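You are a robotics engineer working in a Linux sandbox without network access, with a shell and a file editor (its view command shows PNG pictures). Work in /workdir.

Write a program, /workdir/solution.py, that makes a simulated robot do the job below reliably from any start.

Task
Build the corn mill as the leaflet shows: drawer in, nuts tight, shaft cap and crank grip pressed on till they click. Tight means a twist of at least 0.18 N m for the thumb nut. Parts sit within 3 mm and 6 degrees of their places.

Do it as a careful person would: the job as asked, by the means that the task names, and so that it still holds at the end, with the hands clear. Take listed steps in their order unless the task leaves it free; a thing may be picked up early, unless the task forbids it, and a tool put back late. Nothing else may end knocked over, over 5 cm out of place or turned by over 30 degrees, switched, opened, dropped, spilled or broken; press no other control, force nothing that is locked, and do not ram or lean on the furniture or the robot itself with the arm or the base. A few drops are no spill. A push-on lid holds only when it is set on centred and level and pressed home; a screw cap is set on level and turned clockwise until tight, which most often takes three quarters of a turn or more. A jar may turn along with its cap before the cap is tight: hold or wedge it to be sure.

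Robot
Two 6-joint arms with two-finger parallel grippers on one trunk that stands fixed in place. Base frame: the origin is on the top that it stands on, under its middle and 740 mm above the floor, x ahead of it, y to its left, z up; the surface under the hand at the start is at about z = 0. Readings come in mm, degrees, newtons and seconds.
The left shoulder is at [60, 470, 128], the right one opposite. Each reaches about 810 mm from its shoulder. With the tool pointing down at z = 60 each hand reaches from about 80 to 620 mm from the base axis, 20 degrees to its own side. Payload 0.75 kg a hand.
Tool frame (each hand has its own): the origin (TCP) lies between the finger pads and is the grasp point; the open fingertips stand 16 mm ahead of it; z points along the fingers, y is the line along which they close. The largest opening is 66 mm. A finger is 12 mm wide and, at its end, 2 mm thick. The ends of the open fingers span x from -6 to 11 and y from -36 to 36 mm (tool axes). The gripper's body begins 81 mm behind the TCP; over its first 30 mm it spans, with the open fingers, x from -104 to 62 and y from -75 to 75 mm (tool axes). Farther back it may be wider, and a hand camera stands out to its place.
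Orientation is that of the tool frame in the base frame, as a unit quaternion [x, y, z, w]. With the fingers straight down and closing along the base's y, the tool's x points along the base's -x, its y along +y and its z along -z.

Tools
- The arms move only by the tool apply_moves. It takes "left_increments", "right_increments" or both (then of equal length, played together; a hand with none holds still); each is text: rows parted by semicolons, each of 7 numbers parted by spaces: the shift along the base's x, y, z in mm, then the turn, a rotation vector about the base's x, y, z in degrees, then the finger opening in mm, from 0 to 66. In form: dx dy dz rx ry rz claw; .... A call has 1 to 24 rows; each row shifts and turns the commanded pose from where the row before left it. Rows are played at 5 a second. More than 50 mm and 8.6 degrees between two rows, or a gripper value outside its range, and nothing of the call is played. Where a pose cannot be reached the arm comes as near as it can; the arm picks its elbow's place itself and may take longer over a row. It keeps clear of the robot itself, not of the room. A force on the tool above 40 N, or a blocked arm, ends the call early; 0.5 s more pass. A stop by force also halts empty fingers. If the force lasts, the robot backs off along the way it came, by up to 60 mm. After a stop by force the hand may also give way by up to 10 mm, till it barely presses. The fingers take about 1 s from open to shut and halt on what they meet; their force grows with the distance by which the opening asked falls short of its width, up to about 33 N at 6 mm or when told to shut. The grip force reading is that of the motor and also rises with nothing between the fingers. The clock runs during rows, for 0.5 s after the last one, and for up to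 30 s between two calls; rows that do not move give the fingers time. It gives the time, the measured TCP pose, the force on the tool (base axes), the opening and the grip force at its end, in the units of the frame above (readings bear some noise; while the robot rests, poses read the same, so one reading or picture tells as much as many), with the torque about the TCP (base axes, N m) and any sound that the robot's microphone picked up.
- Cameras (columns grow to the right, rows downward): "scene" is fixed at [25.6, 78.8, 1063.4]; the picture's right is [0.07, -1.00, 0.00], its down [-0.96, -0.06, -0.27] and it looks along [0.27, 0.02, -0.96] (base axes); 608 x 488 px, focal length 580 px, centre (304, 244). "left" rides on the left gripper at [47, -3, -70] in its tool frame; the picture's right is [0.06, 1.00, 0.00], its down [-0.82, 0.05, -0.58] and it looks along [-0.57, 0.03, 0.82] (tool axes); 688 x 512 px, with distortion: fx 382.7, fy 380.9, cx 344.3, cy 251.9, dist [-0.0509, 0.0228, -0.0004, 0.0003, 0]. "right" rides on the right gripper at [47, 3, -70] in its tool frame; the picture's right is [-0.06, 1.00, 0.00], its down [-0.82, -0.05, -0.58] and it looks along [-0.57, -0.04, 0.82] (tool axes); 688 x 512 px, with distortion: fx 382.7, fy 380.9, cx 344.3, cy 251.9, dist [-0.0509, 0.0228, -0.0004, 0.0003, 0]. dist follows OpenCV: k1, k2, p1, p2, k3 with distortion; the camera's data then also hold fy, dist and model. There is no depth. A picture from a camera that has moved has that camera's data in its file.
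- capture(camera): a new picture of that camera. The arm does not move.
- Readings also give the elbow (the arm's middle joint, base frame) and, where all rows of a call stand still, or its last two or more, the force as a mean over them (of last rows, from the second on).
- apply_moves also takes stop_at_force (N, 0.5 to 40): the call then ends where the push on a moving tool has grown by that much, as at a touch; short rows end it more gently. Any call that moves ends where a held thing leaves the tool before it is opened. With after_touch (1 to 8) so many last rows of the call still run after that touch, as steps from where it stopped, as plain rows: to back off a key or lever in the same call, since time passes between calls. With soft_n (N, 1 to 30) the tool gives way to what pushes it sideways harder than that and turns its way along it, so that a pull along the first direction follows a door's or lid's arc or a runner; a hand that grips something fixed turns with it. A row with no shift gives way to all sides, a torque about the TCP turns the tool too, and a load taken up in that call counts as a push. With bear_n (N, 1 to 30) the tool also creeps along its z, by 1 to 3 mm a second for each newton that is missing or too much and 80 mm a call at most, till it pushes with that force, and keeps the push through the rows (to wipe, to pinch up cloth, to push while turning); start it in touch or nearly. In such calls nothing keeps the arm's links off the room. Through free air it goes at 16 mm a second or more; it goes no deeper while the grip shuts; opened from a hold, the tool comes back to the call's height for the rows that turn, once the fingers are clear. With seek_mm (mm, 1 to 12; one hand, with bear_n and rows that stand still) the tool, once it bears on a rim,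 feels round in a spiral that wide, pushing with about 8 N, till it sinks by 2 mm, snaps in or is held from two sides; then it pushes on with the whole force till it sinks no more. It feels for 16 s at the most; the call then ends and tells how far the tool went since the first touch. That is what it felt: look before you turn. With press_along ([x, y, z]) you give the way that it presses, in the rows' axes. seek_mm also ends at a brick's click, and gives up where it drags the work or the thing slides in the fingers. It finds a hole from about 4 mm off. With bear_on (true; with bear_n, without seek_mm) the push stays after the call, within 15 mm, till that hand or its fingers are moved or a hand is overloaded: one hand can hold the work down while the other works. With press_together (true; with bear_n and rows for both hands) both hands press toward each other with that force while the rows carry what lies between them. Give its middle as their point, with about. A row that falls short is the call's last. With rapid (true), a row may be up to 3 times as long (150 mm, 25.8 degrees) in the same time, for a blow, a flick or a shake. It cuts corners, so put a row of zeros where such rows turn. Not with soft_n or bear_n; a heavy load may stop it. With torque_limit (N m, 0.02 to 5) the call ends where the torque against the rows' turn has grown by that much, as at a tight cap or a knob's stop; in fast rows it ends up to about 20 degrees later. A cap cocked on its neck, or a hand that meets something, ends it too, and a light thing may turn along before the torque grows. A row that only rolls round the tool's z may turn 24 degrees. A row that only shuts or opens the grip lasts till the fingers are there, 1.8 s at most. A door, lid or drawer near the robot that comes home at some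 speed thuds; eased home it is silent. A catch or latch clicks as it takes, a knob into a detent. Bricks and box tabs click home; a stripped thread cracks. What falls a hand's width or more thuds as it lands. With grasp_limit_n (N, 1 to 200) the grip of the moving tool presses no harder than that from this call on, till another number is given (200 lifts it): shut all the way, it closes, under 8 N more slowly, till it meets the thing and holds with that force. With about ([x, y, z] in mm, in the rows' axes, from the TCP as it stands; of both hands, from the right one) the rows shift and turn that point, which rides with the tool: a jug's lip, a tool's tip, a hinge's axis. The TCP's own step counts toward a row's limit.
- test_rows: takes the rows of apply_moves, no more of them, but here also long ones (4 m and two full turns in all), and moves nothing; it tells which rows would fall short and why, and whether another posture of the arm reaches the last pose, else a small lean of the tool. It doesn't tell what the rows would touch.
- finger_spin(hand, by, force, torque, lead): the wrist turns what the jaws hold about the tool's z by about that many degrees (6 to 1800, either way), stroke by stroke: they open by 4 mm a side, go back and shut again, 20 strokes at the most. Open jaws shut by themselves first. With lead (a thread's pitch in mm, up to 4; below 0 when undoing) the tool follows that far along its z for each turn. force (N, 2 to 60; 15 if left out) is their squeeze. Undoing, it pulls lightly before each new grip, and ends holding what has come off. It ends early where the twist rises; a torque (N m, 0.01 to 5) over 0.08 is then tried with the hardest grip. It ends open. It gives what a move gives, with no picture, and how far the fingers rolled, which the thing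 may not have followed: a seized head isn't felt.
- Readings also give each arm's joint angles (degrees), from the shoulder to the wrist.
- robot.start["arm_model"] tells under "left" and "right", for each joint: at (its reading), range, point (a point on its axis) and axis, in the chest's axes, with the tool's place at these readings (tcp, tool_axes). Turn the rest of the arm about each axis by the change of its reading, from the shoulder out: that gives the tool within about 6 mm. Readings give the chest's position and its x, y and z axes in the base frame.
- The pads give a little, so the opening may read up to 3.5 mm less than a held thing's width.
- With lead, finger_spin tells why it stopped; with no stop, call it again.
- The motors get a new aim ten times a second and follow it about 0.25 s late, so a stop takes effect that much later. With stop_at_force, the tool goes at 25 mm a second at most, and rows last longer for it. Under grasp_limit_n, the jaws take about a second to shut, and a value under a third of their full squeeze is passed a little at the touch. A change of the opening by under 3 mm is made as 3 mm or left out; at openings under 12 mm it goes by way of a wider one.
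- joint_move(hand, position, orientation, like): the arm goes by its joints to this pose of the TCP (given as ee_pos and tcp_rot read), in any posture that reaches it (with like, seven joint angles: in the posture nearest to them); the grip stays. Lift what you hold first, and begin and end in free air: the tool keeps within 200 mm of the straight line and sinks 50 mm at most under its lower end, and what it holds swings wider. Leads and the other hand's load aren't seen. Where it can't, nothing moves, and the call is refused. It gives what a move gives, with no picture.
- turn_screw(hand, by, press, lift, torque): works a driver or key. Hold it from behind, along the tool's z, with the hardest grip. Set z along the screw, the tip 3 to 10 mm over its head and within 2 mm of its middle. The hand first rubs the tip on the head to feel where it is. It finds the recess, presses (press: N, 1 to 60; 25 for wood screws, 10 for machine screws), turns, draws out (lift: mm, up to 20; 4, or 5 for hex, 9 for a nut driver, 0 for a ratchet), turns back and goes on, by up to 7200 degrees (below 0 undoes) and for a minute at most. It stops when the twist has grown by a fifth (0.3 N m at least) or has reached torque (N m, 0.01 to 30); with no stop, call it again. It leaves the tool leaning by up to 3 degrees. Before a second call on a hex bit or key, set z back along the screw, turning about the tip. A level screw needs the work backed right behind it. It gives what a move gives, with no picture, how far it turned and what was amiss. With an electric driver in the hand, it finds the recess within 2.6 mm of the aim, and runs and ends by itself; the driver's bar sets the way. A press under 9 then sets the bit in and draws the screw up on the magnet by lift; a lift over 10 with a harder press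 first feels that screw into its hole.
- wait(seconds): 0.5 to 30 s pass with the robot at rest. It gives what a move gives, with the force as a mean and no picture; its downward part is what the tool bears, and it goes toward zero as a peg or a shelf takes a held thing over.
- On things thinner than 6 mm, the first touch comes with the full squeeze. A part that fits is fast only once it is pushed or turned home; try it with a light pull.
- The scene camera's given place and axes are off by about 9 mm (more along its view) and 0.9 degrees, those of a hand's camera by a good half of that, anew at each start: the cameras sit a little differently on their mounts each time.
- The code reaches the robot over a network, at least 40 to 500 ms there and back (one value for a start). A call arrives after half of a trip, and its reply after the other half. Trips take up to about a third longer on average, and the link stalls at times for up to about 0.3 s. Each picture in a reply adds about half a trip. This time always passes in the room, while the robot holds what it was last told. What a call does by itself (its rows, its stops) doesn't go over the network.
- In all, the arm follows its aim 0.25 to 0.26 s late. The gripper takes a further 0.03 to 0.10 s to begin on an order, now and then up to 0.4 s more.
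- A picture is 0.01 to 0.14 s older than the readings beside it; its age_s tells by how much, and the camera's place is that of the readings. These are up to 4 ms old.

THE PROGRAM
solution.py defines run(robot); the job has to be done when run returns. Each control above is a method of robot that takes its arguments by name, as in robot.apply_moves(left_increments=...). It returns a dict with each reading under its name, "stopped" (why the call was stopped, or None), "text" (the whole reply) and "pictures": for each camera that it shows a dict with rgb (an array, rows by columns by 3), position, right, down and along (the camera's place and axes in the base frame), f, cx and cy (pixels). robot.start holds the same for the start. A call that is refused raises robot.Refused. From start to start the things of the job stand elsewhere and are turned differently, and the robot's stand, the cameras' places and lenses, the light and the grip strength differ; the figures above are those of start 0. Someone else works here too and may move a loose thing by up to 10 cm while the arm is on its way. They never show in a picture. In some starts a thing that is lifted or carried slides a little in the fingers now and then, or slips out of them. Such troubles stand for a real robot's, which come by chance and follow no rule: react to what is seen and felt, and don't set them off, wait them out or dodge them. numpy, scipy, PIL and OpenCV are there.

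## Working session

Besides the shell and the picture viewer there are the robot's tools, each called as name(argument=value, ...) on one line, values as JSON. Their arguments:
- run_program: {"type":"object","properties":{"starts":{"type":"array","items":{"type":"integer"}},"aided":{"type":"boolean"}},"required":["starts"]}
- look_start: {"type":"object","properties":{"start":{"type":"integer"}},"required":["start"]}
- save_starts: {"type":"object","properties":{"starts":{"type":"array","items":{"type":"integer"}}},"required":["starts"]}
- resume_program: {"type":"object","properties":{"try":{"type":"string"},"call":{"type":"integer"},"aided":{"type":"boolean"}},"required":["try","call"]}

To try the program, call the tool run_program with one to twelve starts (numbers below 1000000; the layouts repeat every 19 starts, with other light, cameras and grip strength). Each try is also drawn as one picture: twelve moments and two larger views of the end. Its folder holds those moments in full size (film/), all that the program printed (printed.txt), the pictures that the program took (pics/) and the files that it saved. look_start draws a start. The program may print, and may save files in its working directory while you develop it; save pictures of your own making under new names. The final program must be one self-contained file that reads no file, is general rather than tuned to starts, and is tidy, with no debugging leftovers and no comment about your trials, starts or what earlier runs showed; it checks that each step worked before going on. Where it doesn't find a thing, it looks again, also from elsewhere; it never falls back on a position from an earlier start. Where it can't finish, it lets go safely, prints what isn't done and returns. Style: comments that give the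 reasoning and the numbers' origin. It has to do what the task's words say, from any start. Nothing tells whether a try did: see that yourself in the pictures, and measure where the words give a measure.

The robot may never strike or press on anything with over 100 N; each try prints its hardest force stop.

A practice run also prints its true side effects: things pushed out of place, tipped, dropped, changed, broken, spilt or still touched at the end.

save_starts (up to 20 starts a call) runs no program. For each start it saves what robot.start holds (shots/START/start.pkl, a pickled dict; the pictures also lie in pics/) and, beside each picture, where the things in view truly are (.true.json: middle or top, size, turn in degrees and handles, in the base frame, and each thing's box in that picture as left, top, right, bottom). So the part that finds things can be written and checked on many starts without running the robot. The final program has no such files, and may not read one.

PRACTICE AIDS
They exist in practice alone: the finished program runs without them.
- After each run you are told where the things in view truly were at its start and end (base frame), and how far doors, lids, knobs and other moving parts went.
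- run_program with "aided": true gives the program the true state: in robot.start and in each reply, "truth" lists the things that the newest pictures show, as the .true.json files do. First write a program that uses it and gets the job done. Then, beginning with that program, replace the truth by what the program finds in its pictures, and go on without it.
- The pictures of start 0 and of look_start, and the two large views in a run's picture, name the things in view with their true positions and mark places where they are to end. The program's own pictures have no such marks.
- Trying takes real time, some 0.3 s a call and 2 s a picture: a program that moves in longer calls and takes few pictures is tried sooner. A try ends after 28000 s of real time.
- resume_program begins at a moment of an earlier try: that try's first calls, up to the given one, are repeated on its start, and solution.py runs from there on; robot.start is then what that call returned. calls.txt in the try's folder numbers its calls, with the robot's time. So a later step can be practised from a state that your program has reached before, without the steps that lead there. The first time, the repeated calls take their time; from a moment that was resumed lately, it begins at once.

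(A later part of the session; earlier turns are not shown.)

```bash
cd /workdir; cat src/75_find.py
```

```text
# ---------------------------------------------------------------------------------------- finding

# Colours are ranges of a picture's tint.
RED = [(0.65, 9), (-1.0, 0.3), (0, 9)]
BRASS = [(0.2, 0.65), (-9, -0.72), (3.8, 9)]
WOOD = [(0.24, 0.56), (-0.72, -0.33), (3.8, 9)]
BLACK = [(-0.1, 0.32), (-0.36, 0.1), (0, 4.62)]
STEEL = [(-0.05, 0.3), (-0.38, 0.05), (3.6, 5.3)]
SHINY = [(-0.05, 0.56), (-0.72, 0.05), (3.6, 5.3)]    # steel that may mirror the table
WHITE = [(-0.1, 0.24), (-0.33, 0.05), (4.6, 9)]
CREAM = [(-0.05, 0.24), (-0.4, -0.15), (4.6, 9)]
# For each kind its colour, and a patch by which it is noticed: colour, middle and width. The most
# telling kinds come first, since what is found is not looked at again for the others.
LOOKS = {MILL: (BLACK, BLACK, (0, 0, DECK), 100), HOPPER: (RED, RED, (0, 0, 45), 70), DRAWER: (WOOD, BRASS, (0, -62, 25), 18),
         BRIDGE: (BLACK, BLACK, (0, 0, 8), 22), CRANK: (RED, RED, (0, 0, 10), 20), RING: (SHINY, STEEL, (0, 0, 25), 40),
         SHAFT: (SHINY, STEEL, (0, 0, 12), 20), PILLAR: (BRASS, BRASS, (0, 0, 40), 14), NUT: (BRASS, BRASS, (0, 0, 9), 22),
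         GRIP: (WOOD, WOOD, (0, 0, 25), 24), COLLAR: (WHITE, WHITE, (0, 0, 13), 28), CAP: (BLACK, BLACK, (0, 0, 9), 15),
         SPRING: (SHINY, STEEL, (0, 0, 8), 14)}


# How else a part can come to rest after a fall: turned by so much about its x and then about y.
# The odd angles follow from the shapes, such as the shaft's cone.
ON_SIDE, ON_HEAD = (0, 90), (180, 0)
FALLEN = {SPRING: [ON_SIDE], RING: [ON_SIDE], PILLAR: [ON_SIDE], NUT: [ON_SIDE], COLLAR: [ON_SIDE], SHAFT: [(0, 95.4)],
          GRIP: [(0, 79.4), ON_SIDE, ON_HEAD], CAP: [ON_SIDE, ON_HEAD], HOPPER: [(0, 75.1), ON_HEAD], BRIDGE: [(90, 0)],
          CRANK: [(180, -5.2), (90, 2.9), (-90, 2.9)], DRAWER: []}


def resting(kind, rot):
    """A part turned so, with its lowest point on the table."""
    return pose(rot, -UP * (kind.shape.edges(rot.T @ (0, 9000, 0), 2.0)[0] @ rot[2]).min())


@functools.lru_cache(None)
def stances(kind, fallen):
    """A part's poses on a level top, so finely turned that its far end moves by 8 mm a step."""
    poses = []
    for roll, pitch in [(0, 0)] + (FALLEN[kind] if fallen else []):
        place = resting(kind, turn([0, pitch, 0]) @ turn([roll, 0, 0])) if roll or pitch else np.eye(4)
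        far = np.linalg.norm(((skin(kind) - LOOKS[kind][2]) @ place[:3, :3].T)[:, :2], axis=1).max()
        yaws = [0] if kind.round and not pitch else np.arange(0, 360 if kind.round else kind.period, min(15, 460 / far))
        poses += [upright(0, 0, 0, yaw) @ place for yaw in yaws]
    return poses


def scan(view, kind, shape, poses, floor, allowed, blur=1.5, most=6):
    """The places where a picture best shows a shape: its edges are tried, in each of the poses,
    wherever the kind's patch of colour may be."""
    whole, colour, patch, width = LOOKS[kind]
    step, hits, height = int(1.5 * blur + 0.5), [], np.inf
    edgy = cv2.dilate(np.linalg.norm(view.slant(blur), axis=2) * ~view.hidden, np.ones((3 * width, 3 * width))) > 0.25
    for stance in poses:
        mark = carry(stance, patch)
        if abs(mark[2] - height) > 1:
            # Lying, bright steel mirrors the room; standing, it mirrors the table.
            mask = view.coloured(SHINY if whole is SHINY and lean_of(stance) < 1 else colour) & ~view.hidden
            v, u = np.nonzero((edgy & (cv2.blur(mask.astype(np.float32), (int(1.2 * width),) * 2) > 0.35))[::step, ::step])
            if not len(u):
                continue
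            height, pixels = mark[2], step * np.c_[u, v]
            spots = view.on_level(pixels, height + floor(view.on_level(pixels, height)))
            spots = spots[(np.linalg.norm(spots - view.eye, axis=1) < 560) & allowed(spots)]
            cells = np.unique(np.floor(spots[:, :2] / 80), axis=0, return_inverse=True)[1].ravel()
        for cell in np.unique(cells):
            here = spots[cells == cell]
            middle = here.mean(axis=0)
            place = shifted(stance, middle - mark)
            points, runs, weights = view.outline(shape, place, (), 5 * blur, False)
            score = view.agreement(carry(place, points) + (here - middle)[:, None], runs @ place[:3, :3].T, weights, blur, 0.7)
            for _ in range(2):
                k = score.argmax()
                hits.append((score[k], shifted(stance, here[k] - mark)))
                score[np.linalg.norm(here - here[k], axis=1) < width] = -1
    return distinct([hit for hit in hits if hit[0] > 0.06], kind)[:most]


def distinct(hits, kind):
    """The hits by merit, without those that repeat a better one."""
    kept = []
    for merit, place in sorted(hits, key=lambda hit: -hit[0])[:60]:
        steps = (gap(place, other) for _, other in kept)
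        if not any(np.linalg.norm(s[:3]) < 10 and np.linalg.norm(s[3:]) < 20 for s in steps):
            kept.append((merit, place))
    return kept


def weigh(views, kind, guess, reach=5.0):
    """How much speaks for a thing at about this place, and the place as the best picture has it.
    Edges that are there count for it and missing ones against; its colour has to be right. The
    straight edge of something else is met in one direction only, which also counts against it."""
    merit, best = 0.0, Fit(guess)
    for view in views:
        if len(view.outline(kind.shape, guess, (), 4.0)[0]) < 12:
            continue
        start = slide(view, kind.shape, guess, reach)[0]
        found = fit([view], kind.shape, guess, (3, 3, 1.5, 0.7, 0.7, 6), (), (4, 3, 2), start)
        size = len(view.outline(kind.shape, found.place, (), 4.0)[0]) / len(view.outline(kind.shape, found.place, (), 4.0, False)[0])
        share = min(found.share, found.least + 0.2)
        merit += size * (share * min(1.0, colour_share(view, kind, found.place) / 0.6) - 0.5)
        best = max(best, found, key=lambda f: f.count)
    return merit / len(views), moved_on_top(guess, best.place, kind)


def propped(views, kind, place):
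    """The best merit and place for a part that lies about there with one end on something, such
    as a tray's 12 mm rim."""
    middle = carry(place, (0, 0, 0) if kind is DRAWER else skin(kind).mean(axis=0))
    fits = []
    for tilt in [np.zeros(3)] + [7 * heading(a) for a in range(0, 360, 90)]:
        start = nudged(place, np.r_[0, 0, 3, tilt], middle)
        doubt = doubt_at(place, pose(at=middle), (6, 6, 5), (8, 8, 8))
        fits.append(fit(views, kind.shape, place, doubt, (), (10, 8, 6, 4, 3), start))
    return weigh(views, kind, max(fits, key=lambda f: f.share).place)


def find_tray(views, side):
    """A tray's place on one side of the table: where a 300 x 220 mm window has the most cream
    within it and the most wood round it."""
    xs, ys = np.arange(60, 640, 4), side * np.arange(-60, 620, 4)
    points = grid(xs, ys) + 8 * UP
    cream, wood, seen = np.zeros((3, len(points)), np.float32)
    for view in views:
        pixels = view.project(points)
        shown = view.shows(pixels) & (unit(points - view.eye) @ view.place[:3, 2] > 0.6)
        cream += shown * view.read(view.coloured(CREAM), pixels)
        wood += shown * view.read(view.coloured(WOOD), pixels)
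        seen += shown
    cream, wood = ((a / np.maximum(seen, 1)).reshape(len(xs), len(ys)) for a in (cream, wood))
    window, best = grid(np.arange(-200, 201, 4), side * np.arange(-200, 201, 4)), (0.3, None)
    for yaw in np.arange(-90, 90, 1.5):
        out = table_room(window, Thing(TRAY, upright(0, 0, 0, yaw)).blocks()).reshape(101, 101)
        inside, around = (out < 0).astype(np.float32), (np.abs(out - 12) < 12).astype(np.float32)
        score = sum(cv2.filter2D(image, -1, kernel / inside.sum(), borderType=cv2.BORDER_CONSTANT)
                    for image, kernel in ((cream - wood, inside), (wood, around)))
        i, j = np.unravel_index(score.argmax(), score.shape)
        if score[i, j] > best[0]:
            best = (score[i, j], upright(xs[i], ys[j], 0, yaw))
    note("tray", side, best[0], best[1] is not None and np.r_[best[1][:2, 3], yaw_of(best[1])])
    return best[1]


def lettering(view, place):
    """How much more gold there is on the deck's front, over the opening, than on its back."""
    strips = [view.project(carry(place, grid(range(-30, 31), side * np.arange(42, 60)) + DECK * UP)) for side in (-1, 1)]
    if not all(view.shows(strip).mean() > 0.6 for strip in strips):
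        return 0.0
    gold = view.tint[..., 0] - view.tint[..., 1] > 0.62
    return np.subtract(*(view.read(gold, strip[view.shows(strip)]).mean() for strip in strips))


def sweep(near):
    """Points all over the table, by their distance from a first one."""
    points = grid(range(130, 440, 150), range(-520, 530, 210))
    return [near * np.array([1.0, 1.0, 0.0])] + sorted(points, key=lambda p: np.linalg.norm(p - near))


class Finder(Lookout):
    """Searches the table for things whose places are not known."""

    def nearer(self, point):
        """The hand that sees a point better; the left one, which does the fine work, is preferred."""
        return self.left if self.left.range_to(point) < max(560, self.right.range_to(point)) else self.right

    def spot_mill(self, view):
        """The mill's place in a picture, though maybe turned by half a turn; or None."""
        if view is None:
            return None
        body, deck = self.mill_shapes()
        hits = scan(view, MILL, deck, [upright(0, 0, 0, yaw) for yaw in range(0, 180, 6)],
                    lambda p: 0.0, lambda p: p[:, 0] > 60, 3.0, 3)
        best = Fit(None)
        for _, guess in hits:
            for yaw in (0, 180):
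                found = lock_on(view, body, deck, guess @ upright(0, 0, 0, yaw), (15, 15, 15, 4, 4, 6), 16)
                if found.count > 80 and found.share > best.share:
                    best = found
            if best.share > 0.8:
                break
        note("spot mill", best.share, best.count, view=view, items=[(body, best.place, ())] if best.count else [])
        return best.place if best.share > 0.62 else None

    def find_mill(self):
        """Find the body, tell its front from its back, and measure it with the left hand."""
        for point in sweep(np.array([330.0, 80, 0]) if self.mill.haunt is None else self.mill.haunt[:3] * (1, 1, 0)):
            arm = self.nearer(point)
            rough = self.spot_mill(self.look_at(arm, point, 0, 235 if self.mill.haunt is None else 280))
            for side in () if rough is None else (0, 45, -45):
                view = self.look_at(arm, rough[:3, 3] * (1, 1, 0) + 60 * UP, side, 215)
                place = self.spot_mill(view)
                gold = 0.0 if place is None else lettering(view, place)
                note("gold", gold)
                if abs(gold) > 0.1:
                    self.put_mill(levelled(place @ upright(0, 0, 0, 0 if gold > 0 else 180), 0.0))
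                    self.mark = None
                    if self.study_mill(self.left, (0, 45, -45), True):
                        return
                    self.lose_mill()
        raise Trouble("the mill's body is not to be seen")

    def veil(self, view):
        """Blank out in a picture all the things that are known already."""
        for thing in [self.mill] + self.parts:
            if thing.place is not None and thing is not view.arm.held:
                view.hidden |= view.cover(thing.kind.shape, thing.place)
        return view

    def candidates(self, views, thing, near=None):
        """The places, with their merit and the best first, where pictures may show a part."""
        kind, known = thing.kind, self.blocks(*self.trays, *self.pegs, *(t for t in self.parts if t.place is None))

        def free(points):
            close = True if near is None else np.linalg.norm((points - near)[:, :2], axis=1) < 30
            return (table_room(points, known) > 0) & (points[:, 0] > -60) & (points[:, 0] < 620) & close

        # Only a part that has been lost may have fallen over, and it is still likelier to stand.
        poses = stances(kind, thing.haunt is not None)
        hits = distinct([hit for view in views for hit in scan(view, kind, kind.shape, poses, self.floor, free, most=10)], kind)
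        weighed = [weigh(views, kind, place) for _, place in hits[:6 if thing.haunt is None else 14]]
        weighed = sorted(((merit - 0.03 * (lean_of(place) > 20), place) for merit, place in weighed), key=lambda w: -w[0])
        if thing.haunt is not None and weighed and weighed[0][0] < 0.2:
            others = [propped(views, kind, place) for _, place in distinct(weighed, kind)[:3]]
            weighed = sorted(weighed + [(merit - 0.06, place) for merit, place in others], key=lambda w: -w[0])
        weighed = [w for w in weighed if room(carry(w[1], skin(kind)), known) > -8]
        note("detect " + kind.name, near is not None, *(np.r_[100 * m, T[:2, 3], lean_of(T)].astype(int).tolist() for m, T in weighed[:3]),
             view=views[0] if weighed and thing.haunt is not None else None, items=[(kind.shape, T, ()) for _, T in weighed[:1]])
        return weighed

    def detect(self, views, thing):
        """Look for one part in some pictures of the same ground. What these leave in doubt, its
        being there or which way up it is, is settled from close by."""
        kind, tried = thing.kind, []
        for merit, place in self.candidates(views, thing):
            point = carry(place, LOOKS[kind][2])
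            if merit < -0.12 or len(tried) > 1:
                return
            if any(np.linalg.norm(point - other) < 25 for other in tried):
                continue
            tried.append(point)
            if merit < 0.15 or thing.haunt is not None:
                arm = self.nearer(point)
                drop = next((drop for drop in (115, 135, 165) if self.view_of(arm, point, 0, drop) is not None), 190)
                close = [self.look_at(arm, point, side * np.sign(arm.shoulder[1]), drop) for side in (-25, 45)]
                close = [self.veil(view) for view in close if view is not None]
                if close:
                    merit, place = next(iter(self.candidates(close, thing, point)), (-1.0, None))
            if merit > -0.04:
                thing.place = place
                for view in views:
                    view.hidden |= view.cover(kind.shape, place)
                return

    def detect_all(self, views, things):
        views = [self.veil(view) for view in views if view is not None]
        for thing in sorted(things, key=lambda t: list(LOOKS).index(t.kind)):
            if thing.place is None and views:
                self.detect(views, thing)

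    def search(self, things, near):
        """Look round a point, and then ever farther from it, till these parts are found."""
        for point in sweep(near):
            if all(thing.place is not None for thing in things):
                return
            arm = self.nearer(point)
            self.detect_all([self.look_at(arm, point, side * np.sign(arm.shoulder[1])) for side in (0, 50)], things)
        missing = [thing.kind.name for thing in things if thing.place is None]
        if missing:
            raise Trouble("not found on the table: " + ", ".join(missing))

    def find_all(self):
        """Find the body, on which both arms learn their errors, then each side's tray and parts."""
        if self.mill.place is None:
            self.find_mill()
        if self.study_mill(self.right, (0, 35, -35), True) + self.study_mill(self.left, (0,)) < 3:
            raise Trouble("the two hands do not agree on the mill's place")
        sides = {}
        for arm, tray in zip((self.right, self.left), self.trays):
            side = np.sign(arm.shoulder[1])
            first = [self.look_at(arm, np.array([330.0, y * side, 0]), 25 * side) for y in (200, 330)]
            rough = find_tray([view for view in first if view is not None], side)
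            if rough is None:
                raise Trouble(f"no tray is seen before the {arm.hand} hand")
            views = [self.look_at(arm, rough[:3, 3] + (x, 0, 0), turn * side) for x, turn in ((40, 0), (20, 50), (-120, 0))]
            sides[arm] = [view for view in views if view is not None]
            found = find_tray([view for view in first + views if view is not None], side)
            tray.place = rough if found is None else found
        for views in sides.values():
            self.detect_all(views, self.parts)
        self.search(self.parts, self.trays[1].at - (170, 0, 0))
        self.pegs = [Thing(PEG, part.place) for part in self.parts if part.kind is PILLAR]
```

```bash
cd /workdir; cat src/78_hands.py src/79_stand.py
```

```text
# ----------------------------------------------------------------------------- taking and putting

def opening(kind):
    return min(66.0, kind.width + 18)


def hover(thing, tool):
    """How far above its hold a hand waits, with the fingertips just over the thing's top."""
    return max(14.0, thing.blocks()[:, 6].max() + 14 - carry(tool, (3.5, 0, 16))[2])


# To stand a fallen part up: the point of it that is taken, its width there, and the lean from
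# which it will drop back on its foot when let go, with some margin.
RIGHTING = {SPRING: ((0, 0, 7), 15.6, 28), SHAFT: ((0, 0, 58), 9.8, 8), RING: ((0, 0, 20), 47.6, 32), HOPPER: ((0, 0, 14), 55.8, 27),
            PILLAR: ((0, 0, 50), 15.8, 3), NUT: ((0, 0, 8), 24.7, 35), COLLAR: ((0, 0, 11), 33.4, 35), GRIP: ((0, 0, 26), 30.0, 15),
            CAP: ((0, 0, 7), 18.0, 28), BRIDGE: ((0, 0, 6), 12.0, 45), CRANK: ((34, 0, 4), 11.0, 45)}
TWO_ENDED = (SPRING, RING, PILLAR, NUT, COLLAR, BRIDGE)    # these are the same either way up
# Steps from that point to others, by which a long part can be drawn out of a tight place.
CLEARING_STEPS = {SHAFT: np.outer((-10, 15, 40), UP), PILLAR: np.outer((-38, -11, 16), UP),
                  BRIDGE: np.outer((-40, 0, 40), heading(0)), CRANK: np.outer((-10, 25), heading(0))}


class Hands(Finder):
    def __init__(self, robot):
        super().__init__(robot)
        self.misses = []    # the poses at which the fingers have failed to take something

    def awkwardness(self, arm, tool, rise, width, blocks):
        """What speaks against working at this pose and `rise` above it: little room, a twisted
        wrist, a stretched arm, a leaning hand, a miss there before."""
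        high = drawn_back(tool, rise)
        if arm.joints_for(high) is None:
            return np.inf
        space = min(self.clear(arm, T, width, blocks) for T in (tool, high))
        if space < 1:
            return np.inf
        q, stretch = arm.joints_for(tool, 601.0), np.linalg.norm(carry(high, (0, 0, -200)) - arm.shoulder)
        missed = sum(np.linalg.norm(gap(tool, other)) < 25 for other in self.misses)
        return (2 * max(0, 10 - space) + abs(q[5]) / 25 + max(0, abs(q[5]) - 150) + abs(q[3]) / 6
                + max(0, stretch - 560) / 3 + (180 - lean_of(tool)) / 3 + 60 * missed)

    def can_take(self, arm, thing):
        blocks, tools = self.blocks(thing, *self.trays), (thing.place @ hold for hold in thing.kind.holds)
        return thing.upright and any(self.awkwardness(arm, T, hover(thing, T), opening(thing.kind), blocks) < np.inf for T in tools)

    def choose(self, arm, thing, places, rise, extra=lambda tool: 0):
        """The best way to hold a thing, given where it is and the places where it may go."""
        kind, blocks = thing.kind, self.blocks(thing, *self.trays)
        costs, best = {}, (np.inf, None, None)
        for hold in kind.holds:
            tool = thing.place @ hold
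            if (180 - lean_of(tool)) / 1.5 > best[0]:
                continue
            first = self.awkwardness(arm, tool, hover(thing, tool), opening(kind), blocks)
            for place in places if first < best[0] else ():
                tool = place @ hold
                key = tuple(np.round(tool[:3].ravel(), 1))
                if key not in costs:
                    costs[key] = self.awkwardness(arm, tool, rise, kind.width + 9, blocks) + extra(tool)
                if first + costs[key] < best[0]:
                    best = (first + costs[key], hold, place)
        if best[1] is None:
            raise Trouble(f"the {arm.hand} hand finds no way to take the {kind.name}")
        return best[1:]

    def take(self, arm, thing, hold, widths, rise):
        """Come down `rise` mm with open fingers and close them on a thing, whose width lies
        between two values."""
        goal, claw = thing.place @ hold, arm.claw
        self.misses.append(goal)
        arm.settle(drawn_back(goal, rise - 6), within=1.5, tries=3)
        arm.go(drawn_back(goal, 3), 12)
        arm.settle(goal, within=0.9, tries=4)
        closed = arm.grip(0)
        if not max(0.8, min(widths) - 4.8) < closed < max(widths) + 4:
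            arm.grip(claw)
            arm.go(drawn_back(goal, rise), 20)
            thing.lose()
            raise Trouble(f"the fingers closed to {closed:.1f} mm on the {thing.kind.name}")
        self.misses.pop()
        # Closing centres the thing between the pads.
        arm.held, arm.hold = thing, inverse(arm.tool) @ thing.place
        arm.hold[1, 3] = inverse(hold)[1, 3]
        thing.rest, thing.seat = thing.rest if thing.fitted else thing.place, None

    def pick(self, arm, thing, hold):
        """Take a standing part and lift it clear of the tray's pegs."""
        kind = thing.kind
        rise = hover(thing, thing.place @ hold)
        above = drawn_back(thing.place @ hold, rise)
        self.clear_for(arm)
        # Fingers that are nearly shut would hide most of a thing that is held by its wall.
        self.travel(arm, above, 66 if kind.width < 5 and self.clear(arm, above, 66, self.blocks()) > 5 else opening(kind))
        if not self.sight(snap(arm), thing):
            thing.lose()
            raise Trouble(f"the {kind.name} is no longer where it was")
        if arm.claw != opening(kind):
            arm.grip(opening(kind))
        self.take(arm, thing, hold, [kind.width], rise)
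        arm.go(shifted(thing.place @ hold, 24 * UP), 15)

    def let_go(self, arm, rise):
        thing, tool = arm.held, arm.tool
        thing.place = tool @ arm.hold
        arm.relax()
        arm.grip(arm.width + 12)
        arm.held = None
        back = tool @ pose(at=(0, 0, -55))
        if thing.kind is HOPPER and arm.claw > 50 and arm.joints_for(back, 601.0) is not None:
            # It was held round its neck, and fingers that rose from there would tip the funnel over.
            arm.go(back, 15)
            tool, rise = back, rise - 30
        while rise > 0 and arm.joints_for(drawn_back(tool, rise), 601.0) is None:
            rise -= 5
        arm.go(drawn_back(tool, max(rise, 0)), 20)

    def put(self, arm, place):
        """Stand the held thing on the table."""
        thing = arm.held
        thing.rest = place
        self.travel(arm, shifted(place, 14 * UP) @ inverse(arm.hold))
        self.sight_held(snap(arm))
        goal = place @ inverse(arm.hold)
        arm.go(shifted(goal, 5 * UP), 15)
        left = arm.advance(goal, -UP, 2.5, 4.0, press=True)
        note("put", left, arm.force)
        thing.place = place
        self.let_go(arm, hover(thing, goal))
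        thing.place = shifted(place, (thing.at - place[:3, 3]) * (1, 1, 0))

    def spots(self, mill_at, blocks):
        """Points of the table that both hands reach, and what speaks against each as a place to
        hand over, with the mill at mill_at: a long reach, little room, the mill under the arm."""
        points = grid(range(105, 340, 15), range(-90, 100, 15))
        reach = np.max([np.linalg.norm((points - arm.shoulder)[:, :2], axis=1) for arm in self.arms], axis=0)
        space = table_room(points, blocks)
        to_mill = (np.asarray(mill_at)[..., None, :] - points)[..., :2]
        to_shoulder = unit((self.left.shoulder - points)[:, :2])
        beside = np.abs(to_mill[..., 0] * to_shoulder[:, 1] - to_mill[..., 1] * to_shoulder[:, 0])
        apart = np.linalg.norm(to_mill, axis=-1)
        cost = (reach - 470) / 2 + 2 * np.maximum(0, reach - 530) + np.maximum(0, 65 - space) + np.maximum(0, 190 - apart)
        return points, cost + np.maximum(0, 100 - beside) / 3 + 999 * ((space < 35) | (apart < 135))

    def set_down(self, arm):
        """Get rid of a held part, if it can be done where it stood last. Should it have swung
        too far in the fingers to be stood up, it is laid down as it hangs."""
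        thing, blocks = arm.held, self.blocks()
        mill_at = self.mill.haunt[:3] if self.mill.place is None else self.mill.at
        points, costs = self.spots(mill_at, self.blocks(self.mill))
        options = [(0.0, thing.rest)]
        for more, rot in ((30, thing.rest[:3, :3]), (200, (arm.tool @ arm.hold)[:3, :3])):
            for k, yaw in itertools.product(np.argsort(costs)[:24:4], range(0, 360, 30)):
                place = upright(*points[k], yaw) @ resting(thing.kind, rot)
                if room(carry(place, skin(thing.kind)), blocks) > 10:
                    options.append((more + costs[k] / 5, place))
        blocks = self.blocks(*self.trays)
        _, place = min(options, key=lambda o: o[0] + self.awkwardness(arm, o[1] @ inverse(arm.hold), 20, arm.width + 12, blocks))
        self.put(arm, place)
        if lean_of(place) > 3:
            thing.lose()

    def hand_over(self, thing):
        """The right hand stands a part on the table where the left hand can take it."""
        blocks = self.blocks(thing)
        points, costs = self.spots(self.mill.at, self.blocks(thing, self.mill))
        for k in np.argsort(costs)[:24:3]:
            places = [upright(*points[k], yaw) for yaw in range(0, 360, 15)]
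            places = [T for T in places if room(carry(T, skin(thing.kind)), blocks) > 15 and (
                thing.kind.round or all(self.left.joints_for(T @ hold) is not None for hold in thing.kind.holds))]
            try:
                hold, place = self.choose(self.right, thing, places, 35)
                self.choose(self.left, Thing(thing.kind, place), [place], 0)
            except Trouble:
                continue
            self.pick(self.right, thing, hold)
            return self.put(self.right, place)
        raise Trouble(f"there is no place to hand over the {thing.kind.name}")

    def headroom(self, tool, width):
        """How far the hand, from a little above its fingertips on, stays over table and trays."""
        points = hand_skin(round(width))
        points = carry(tool, points[points[:, 2] < -12])
        return min(points[:, 2].min(), room(points, np.vstack([tray.blocks() for tray in self.trays])))

    def righting_holds(self, kind, place):
        """The ways to take a fallen part: the tool's pose, the level axis about which the part has
        to be turned up, and how far the hand leans about that axis against the turn."""
        middle = carry(place, RIGHTING[kind][0])
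        if lean_of(place) < 135:
            axes = [unit(np.cross(place[:3, 2], UP))]
        else:
            axes = [heading(a) for a in (range(0, 360, 30) if kind.round else yaw_of(place) + np.array([0, 180]))]
        # A round part is taken across its axis, so the hand can lean; a long one only from above.
        for axis, lean, side in itertools.product(axes, (0, 15, 25, 35, 43) if kind.round else (0,), (-90, 90)):
            tool = self.reaching(middle, turn(-lean * axis) @ pinch((0, 0, 0), bearing(axis) + side + 90 * (not kind.round))[:3, :3])
            # The hopper's funnel is in the way of fingers that come from its side.
            if kind is not HOPPER or tool[:3, 2] @ place[:3, 2] > -0.45:
                yield tool, axis, lean, side

    def reaching(self, point, rot):
        """The pose of a hand, turned so, whose fingertips reach 7 mm past a point, or as far as
        the table lets them."""
        tool = pose(rot, point) @ pose(at=(-3.5, 0, -9))
        return shifted(tool, UP * max(0.0, self.floor(point[None])[0] + 2 - carry(tool, [(-2, 0, 16), (9, 0, 16)])[:, 2].min()))

    def low_awkwardness(self, arm, tool, rise, claw, blocks):
        return self.awkwardness(arm, tool, rise, claw, blocks) if self.headroom(tool, claw) > 4 else np.inf

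    def lay_down(self, arm, thing, hold, rot, claw, next_holds=()):
        """The cost and the hand's pose of the easiest way to bring a held part, turned so, just over
        the table at a free spot; one of next_holds, if any are given, has to be possible there."""
        kind, blocks = thing.kind, self.blocks(thing)
        points, costs = self.spots(self.mill.at, self.blocks(thing, self.mill))
        costs = costs + 3 * np.maximum(0, 85 - table_room(points, blocks))
        place, options = resting(kind, rot), [(np.inf, None)]
        place = shifted(place, UP * max(0.0, 3 - carry(place @ hold, hand_skin(round(claw)))[:, 2].min()))
        place = shifted(place, -carry(place, LOOKS[kind][2]) * (1, 1, 0))
        for k, yaw in itertools.product(np.argsort(costs)[:21:5], range(0, 360, 30)):
            there = upright(*points[k], yaw) @ place
            if room(carry(there, skin(kind)), blocks) > 10:
                cost = self.low_awkwardness(arm, there @ hold, hover(Thing(kind, there), there @ hold) + 10, claw, blocks) + costs[k] / 5
                if next_holds and cost < np.inf:
                    cost += min([200] + [self.low_awkwardness(arm, there @ other, 30, claw, blocks) for other in next_holds])
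                options.append((cost, there @ hold))
        return min(options, key=lambda option: option[0])

    def righting_plans(self, arm, thing, place):
        """Ever better plans that turn a part, lying at this place, most nearly by a quarter turn
        toward upright: cost, that place, the part's width, the hand's poses to take and to leave it."""
        kind, loose = thing.kind, self.blocks(thing, *self.trays)
        _, width, slack = RIGHTING[kind]
        need, best, known, claw = min(lean_of(place), 96.0), np.inf, {}, min(66.0, width + 17)
        for tool, axis, lean, side in self.righting_holds(kind, place):
            first = self.low_awkwardness(arm, tool, hover(thing, tool), claw, loose)
            for angle in {min(need, lean + more) for more in (30, 40, 47, 53)}:
                cost = first + 2 * (need - angle)
                if cost < best and need - angle <= slack + 6 * (need > 95.9):
                    key = (lean, side, angle, kind.round or round(bearing(axis)))
                    if key not in known:
                        known[key] = self.lay_down(arm, thing, inverse(place) @ tool, turn(angle * axis) @ place[:3, :3], claw)
                    if cost + known[key][0] < best:
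                        best = cost + known[key][0]
                        yield best, place, [width], tool, known[key][1]

    def clearing_plans(self, arm, thing):
        """Plans, as above, that take a part anyhow and only carry it to where there is more room."""
        kind, place, loose = thing.kind, thing.place, self.blocks(thing, *self.trays)
        points, ways = carry(place, skin(kind)), []
        middles = [carry(place, np.add(RIGHTING[kind][0], step)) for step in CLEARING_STEPS.get(kind, [0])]
        for middle, yaw, lean in itertools.product(middles, range(0, 360, 15), (0, 20, -20, 40, -40)):
            near = points[np.abs((points - middle) @ heading(yaw)) < 30]
            width = max(np.ptp(near @ heading(yaw + 90)), RIGHTING[kind][1])
            if width < RIGHTING[kind][1] + 15:
                tool = self.reaching(middle, pinch((0, 0, 0), yaw, lean)[:3, :3])
                ways.append((self.low_awkwardness(arm, tool, hover(thing, tool), min(66.0, width + 17), loose) + width, tool, width))
        leaning = [] if thing.upright else [way[0] for way in self.righting_holds(kind, place) if way[2] > 30 or not kind.round]
        after = [inverse(place) @ tool for tool in leaning[:4]]
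        for first, tool, width in sorted(ways, key=lambda way: way[0])[:3]:
            cost, leave = self.lay_down(arm, thing, inverse(place) @ tool, place[:3, :3], min(66.0, width + 17), after)
            if first + cost < np.inf:
                yield first + cost, place, [8.0, width], tool, leave

    def right_up(self, thing):
        """Turn a fallen part by up to a quarter turn toward upright and set it down again, or at
        least get it out of a place that is too tight for that."""
        kind, plans = thing.kind, []
        arms = [arm for arm in self.arms if arm.range_to(thing.at) < 680 and kind in RIGHTING]
        if not thing.upright:
            places = [thing.place] + [thing.place @ pose(turn([180, 0, 0]), kind.height * UP)] * (kind in TWO_ENDED)
            plans = [(*plan, arm) for arm in arms for place in places for plan in self.righting_plans(arm, thing, place)]
        plans = plans or [(*plan, arm) for arm in arms for plan in self.clearing_plans(arm, thing)]
        if not plans:
            raise Trouble(f"the {kind.name} cannot be taken where it lies")
        _, thing.place, widths, tool, leave, arm = min(plans, key=lambda plan: plan[0])
        note("righting", kind.name, arm.hand, min(p[0] for p in plans), widths, np.r_[lean_of(thing.place), 180 - lean_of(tool), 180 - lean_of(leave), lean_of(leave @ inverse(tool) @ thing.place)])
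        hold = inverse(thing.place) @ tool
        self.clear_for(arm)
        view = self.look_at(arm, carry(thing.place, LOOKS[kind][2]), 0, 125)
        if view is not None and not self.sight(view, thing):
            thing.lose()
            raise Trouble(f"the {kind.name} is no longer where it lay")
        rise = hover(thing, thing.place @ hold)
        self.travel(arm, drawn_back(thing.place @ hold, rise), min(66.0, max(widths) + 17))
        self.take(arm, thing, hold, widths, rise)
        arm.go(shifted(arm.tool, 24 * UP), 15)
        self.put(arm, leave @ inverse(hold))
        thing.lose()


# ------------------------------------------------------------------------------- placing the body

def beyond(excess):
    return (excess > 0) * (2500 + 150 * excess)


class Stand(Hands):
    """Brings the body to where the left hand can work on it from straight above."""

    slides = 0    # how often it has been slid for the present purpose

    def plan_stand(self, with_lane, gain):
        """The points over which to slide the body to the best stand. That is 300 to 370 mm from
        the left shoulder, near a place for handing over and, at first, has a free lane in front
        of its opening. The drawer passes over the trays' rims, so those may lie in the lane."""
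        arm, now = self.left, self.mill.place
        fitted = [part for part in self.parts if part.fitted]
        blocks = self.blocks(self.mill, *fitted)
        xs, ys = (now[k, 3] + 8 * np.arange(np.ceil((a - now[k, 3]) / 8), (b - now[k, 3]) / 8)
                  for k, a, b in ((0, 100, 560), (1, -140, 400)))
        stands = grid(xs, ys)
        outline = np.vstack([skin(MILL)[::2]] + [carry(part.seat, skin(DRAWER))[::2] for part in fitted if part.kind is DRAWER])
        outline = cv2.convexHull(outline[:, :2].astype(np.float32))[:, 0]
        foot = np.vstack([np.linspace(a, b, 1 + int(np.linalg.norm(b - a) / 14), False) for a, b in zip(outline, np.roll(outline, 1, 0))])
        space = np.min([table_room(stands + now[:3, :2] @ p, blocks) for p in foot], axis=0)

        reach = np.linalg.norm((stands - arm.shoulder)[:, :2], axis=1)
        moved = np.linalg.norm((stands - now[:3, 3])[:, :2], axis=1)
        cost = 3 * np.maximum(0, reach - 370) + 3 * np.maximum(0, 300 - reach) + 0.3 * moved + gain * (moved > 1)
        cost += self.spots(stands, blocks)[1].min(axis=1) + 2 * np.maximum(0, 30 - space)
        # What is beyond a limit costs much, yet is still better than giving up.
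        cost += beyond(12 - space) * (moved > 1) + beyond(reach - (520 if with_lane else 420))
        if with_lane:
            drawer = next(part for part in self.parts if part.kind is DRAWER)
            beside = self.blocks(self.mill, drawer, *self.trays)
            lane = np.min([table_room(stands + now[:3, :3] @ p, beside) for p in grid(range(-52, 53, 26), range(-225, -64, 20))], axis=0)
            hand = np.linalg.norm((stands + now[:3, :3] @ (0, -195, 0) - arm.shoulder)[:, :2], axis=1)
            cost += 4 * np.maximum(0, 30 - lane) + 2 * np.maximum(0, hand - 500) + beyond(10 - lane) + beyond(np.abs(hand - 387) - 168)

        least, chart = min(space[moved.argmin()] - 2, 12), space.reshape(len(xs), len(ys)).astype(np.float32)
        regions = cv2.connectedComponents((chart >= least).astype(np.uint8), connectivity=4)[1].ravel()
        cost += 99999 * (regions != regions[moved.argmin()])

        def free(a, b):
            cells = (np.linspace(a, b, 30)[..., :2] - (xs[0], ys[0])) / 8
            return cv2.remap(chart, cells[..., ::-1].reshape(30, -1, 2).astype(np.float32), None, cv2.INTER_LINEAR,
                             borderMode=cv2.BORDER_REPLICATE).min(axis=0) >= least

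        corners = stands[free(now[:3, 3], stands) & (space > 12)]
        for k in np.argsort(cost)[:300]:
            if cost[k] > 9000:
                break
            if free(now[:3, 3], stands[k]).all():
                return [stands[k]] if moved[k] > 1 else []
            through = corners[free(corners, stands[k])] if len(corners) else corners
            if len(through):
                detour = np.linalg.norm(through - now[:3, 3], axis=1) + np.linalg.norm(through - stands[k], axis=1)
                return [through[(detour - 3 * np.minimum(table_room(through, blocks), 120)).argmin()], stands[k]]
        raise Trouble("there is no free place for the mill")

    def grasp_to_slide(self, way):
        """The tool pose, in the body's frame, and the post that it takes: the pin, or a rod where
        the pin is out of reach. The hand stands upright and closes along the pull: so the pads
        cannot slip off, and they keep the body from tipping."""
        arm, mill, options = self.left, self.mill, []
        others = self.blocks(mill)
        for x in (0, ROD, -ROD):
            rods = mill.blocks()[[k for k, at in ((4, ROD), (5, -ROD)) if at != x]]
            for yaw, lean in itertools.product((*range(-120, -59, 10), *range(60, 121, 10)), (0, 8, 16)):
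                tool = pinch(carry(mill.place, (x, 0, 90 + lean / 3)), bearing(way) + yaw, lean)
                if self.clear(arm, tool, 26, np.vstack([rods, others])) > 2.5:
                    cost = abs(x) + abs(abs(yaw) - 90) + 3 * lean + abs(arm.joints_for(tool, 601.0)[5]) / 10
                    options.append((cost, inverse(mill.place) @ tool, x))
        if not options:
            raise Trouble("the mill's body is out of reach")
        return min(options, key=lambda option: option[0])[1:]

    def slide_mill(self, to):
        """The body weighs some 2.5 kg, too much to lift, so it is drawn over the table."""
        arm, mill = self.left, self.mill
        grasp, post = self.grasp_to_slide(to - mill.at)
        self.clear_for(arm)
        self.travel(arm, raised(arm, mill.place @ grasp, 215), 26)
        self.mill_picture(arm)
        tool, way = mill.place @ grasp, (to - mill.at) * (1, 1, 0)
        way *= min(1.0, (90 if post else 140) / np.linalg.norm(way))    # it turns as it goes, most when drawn by a rod
        for rise in (60, 35, 12):
            arm.go(raised(arm, tool, tool[2, 3] + rise), 20)
        arm.settle(tool, within=1.5, tries=3)
        if not 4 < arm.grip(0) < 13:
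            arm.grip(26)
            raise Trouble("the fingers did not close on the mill's pin")
        lead, along, stopped = np.array([0, 0, 8.0]), unit(way), True
        for _ in range(30):
            gone = arm.tool[:3, 3] - tool[:3, 3]
            left = (way - gone) @ along
            if left < 6 or gone[2] > 9 or arm.width < 3:
                break
            # The hand draws up by some 10 N, which eases the friction, and its order runs ahead.
            if stopped:
                arm.move(shifted(tool, gone * (1, 1, 0) + lead[2] * UP), 8, learn=False)
            aim = tool[:3, 3] + along * (gone @ along + min(left, 20))
            stopped = arm.move(pose(tool[:3, :3], aim + lead), 6, learn=False)
            miss = (aim - arm.tool[:3, 3]) * (1, 1, 0)
            lead = lead + np.clip(0.6 * miss, -8, 8) * (not stopped)
            lead[2] = np.clip(lead[2] + 0.4 * (arm.force[2] + 11), 0, 18)
            note("pull", bool(stopped), left, gone[2], lead, arm.force, arm.width)
        moved = (arm.tool[:3, 3] - tool[:3, 3]) * (1, 1, 0)
        arm.go(shifted(tool, moved), 10, learn=False)
        arm.relax()
        arm.grip(30)
        self.put_mill(shifted(mill.place, moved))
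        self.mark = None
        arm.go(shifted(arm.tool, 50 * UP), 20)
        arm.go(raised(arm, arm.tool, 225), 30)
        view = self.look_at(arm, mill.at + 60 * UP, 0, 215)
        if view is not None:
            turned = [nudged(mill.place, np.r_[np.zeros(5), yaw], carry(mill.place, (post, 0, 0))) for yaw in range(-85, 86, 5)]
            self.put_mill(levelled(max((slide(view, BODY, T, 12, blur=2) for T in turned), key=lambda t: t[1])[0], 0.0))
            note("turned", yaw_of(mill.place) - yaw_of(turned[17]))
        if view is None or not self.sight_mill(view, True):
            self.lose_mill()
            raise Trouble("the mill is not seen after sliding it")

    def place_mill(self, with_lane):
        if self.mill.place is None:
            self.find_mill()
        # The longer it takes, the more a stand has to gain over the present one.
        while self.slides < 14:
            stops = self.plan_stand(with_lane, 60 * 1.7 ** max(0, self.slides - 1))
            note("stand", self.mill.at[:2], *(p[:2] for p in stops))
            if not stops:
                return
            self.slides += 1
            self.slide_mill(stops[0])
```

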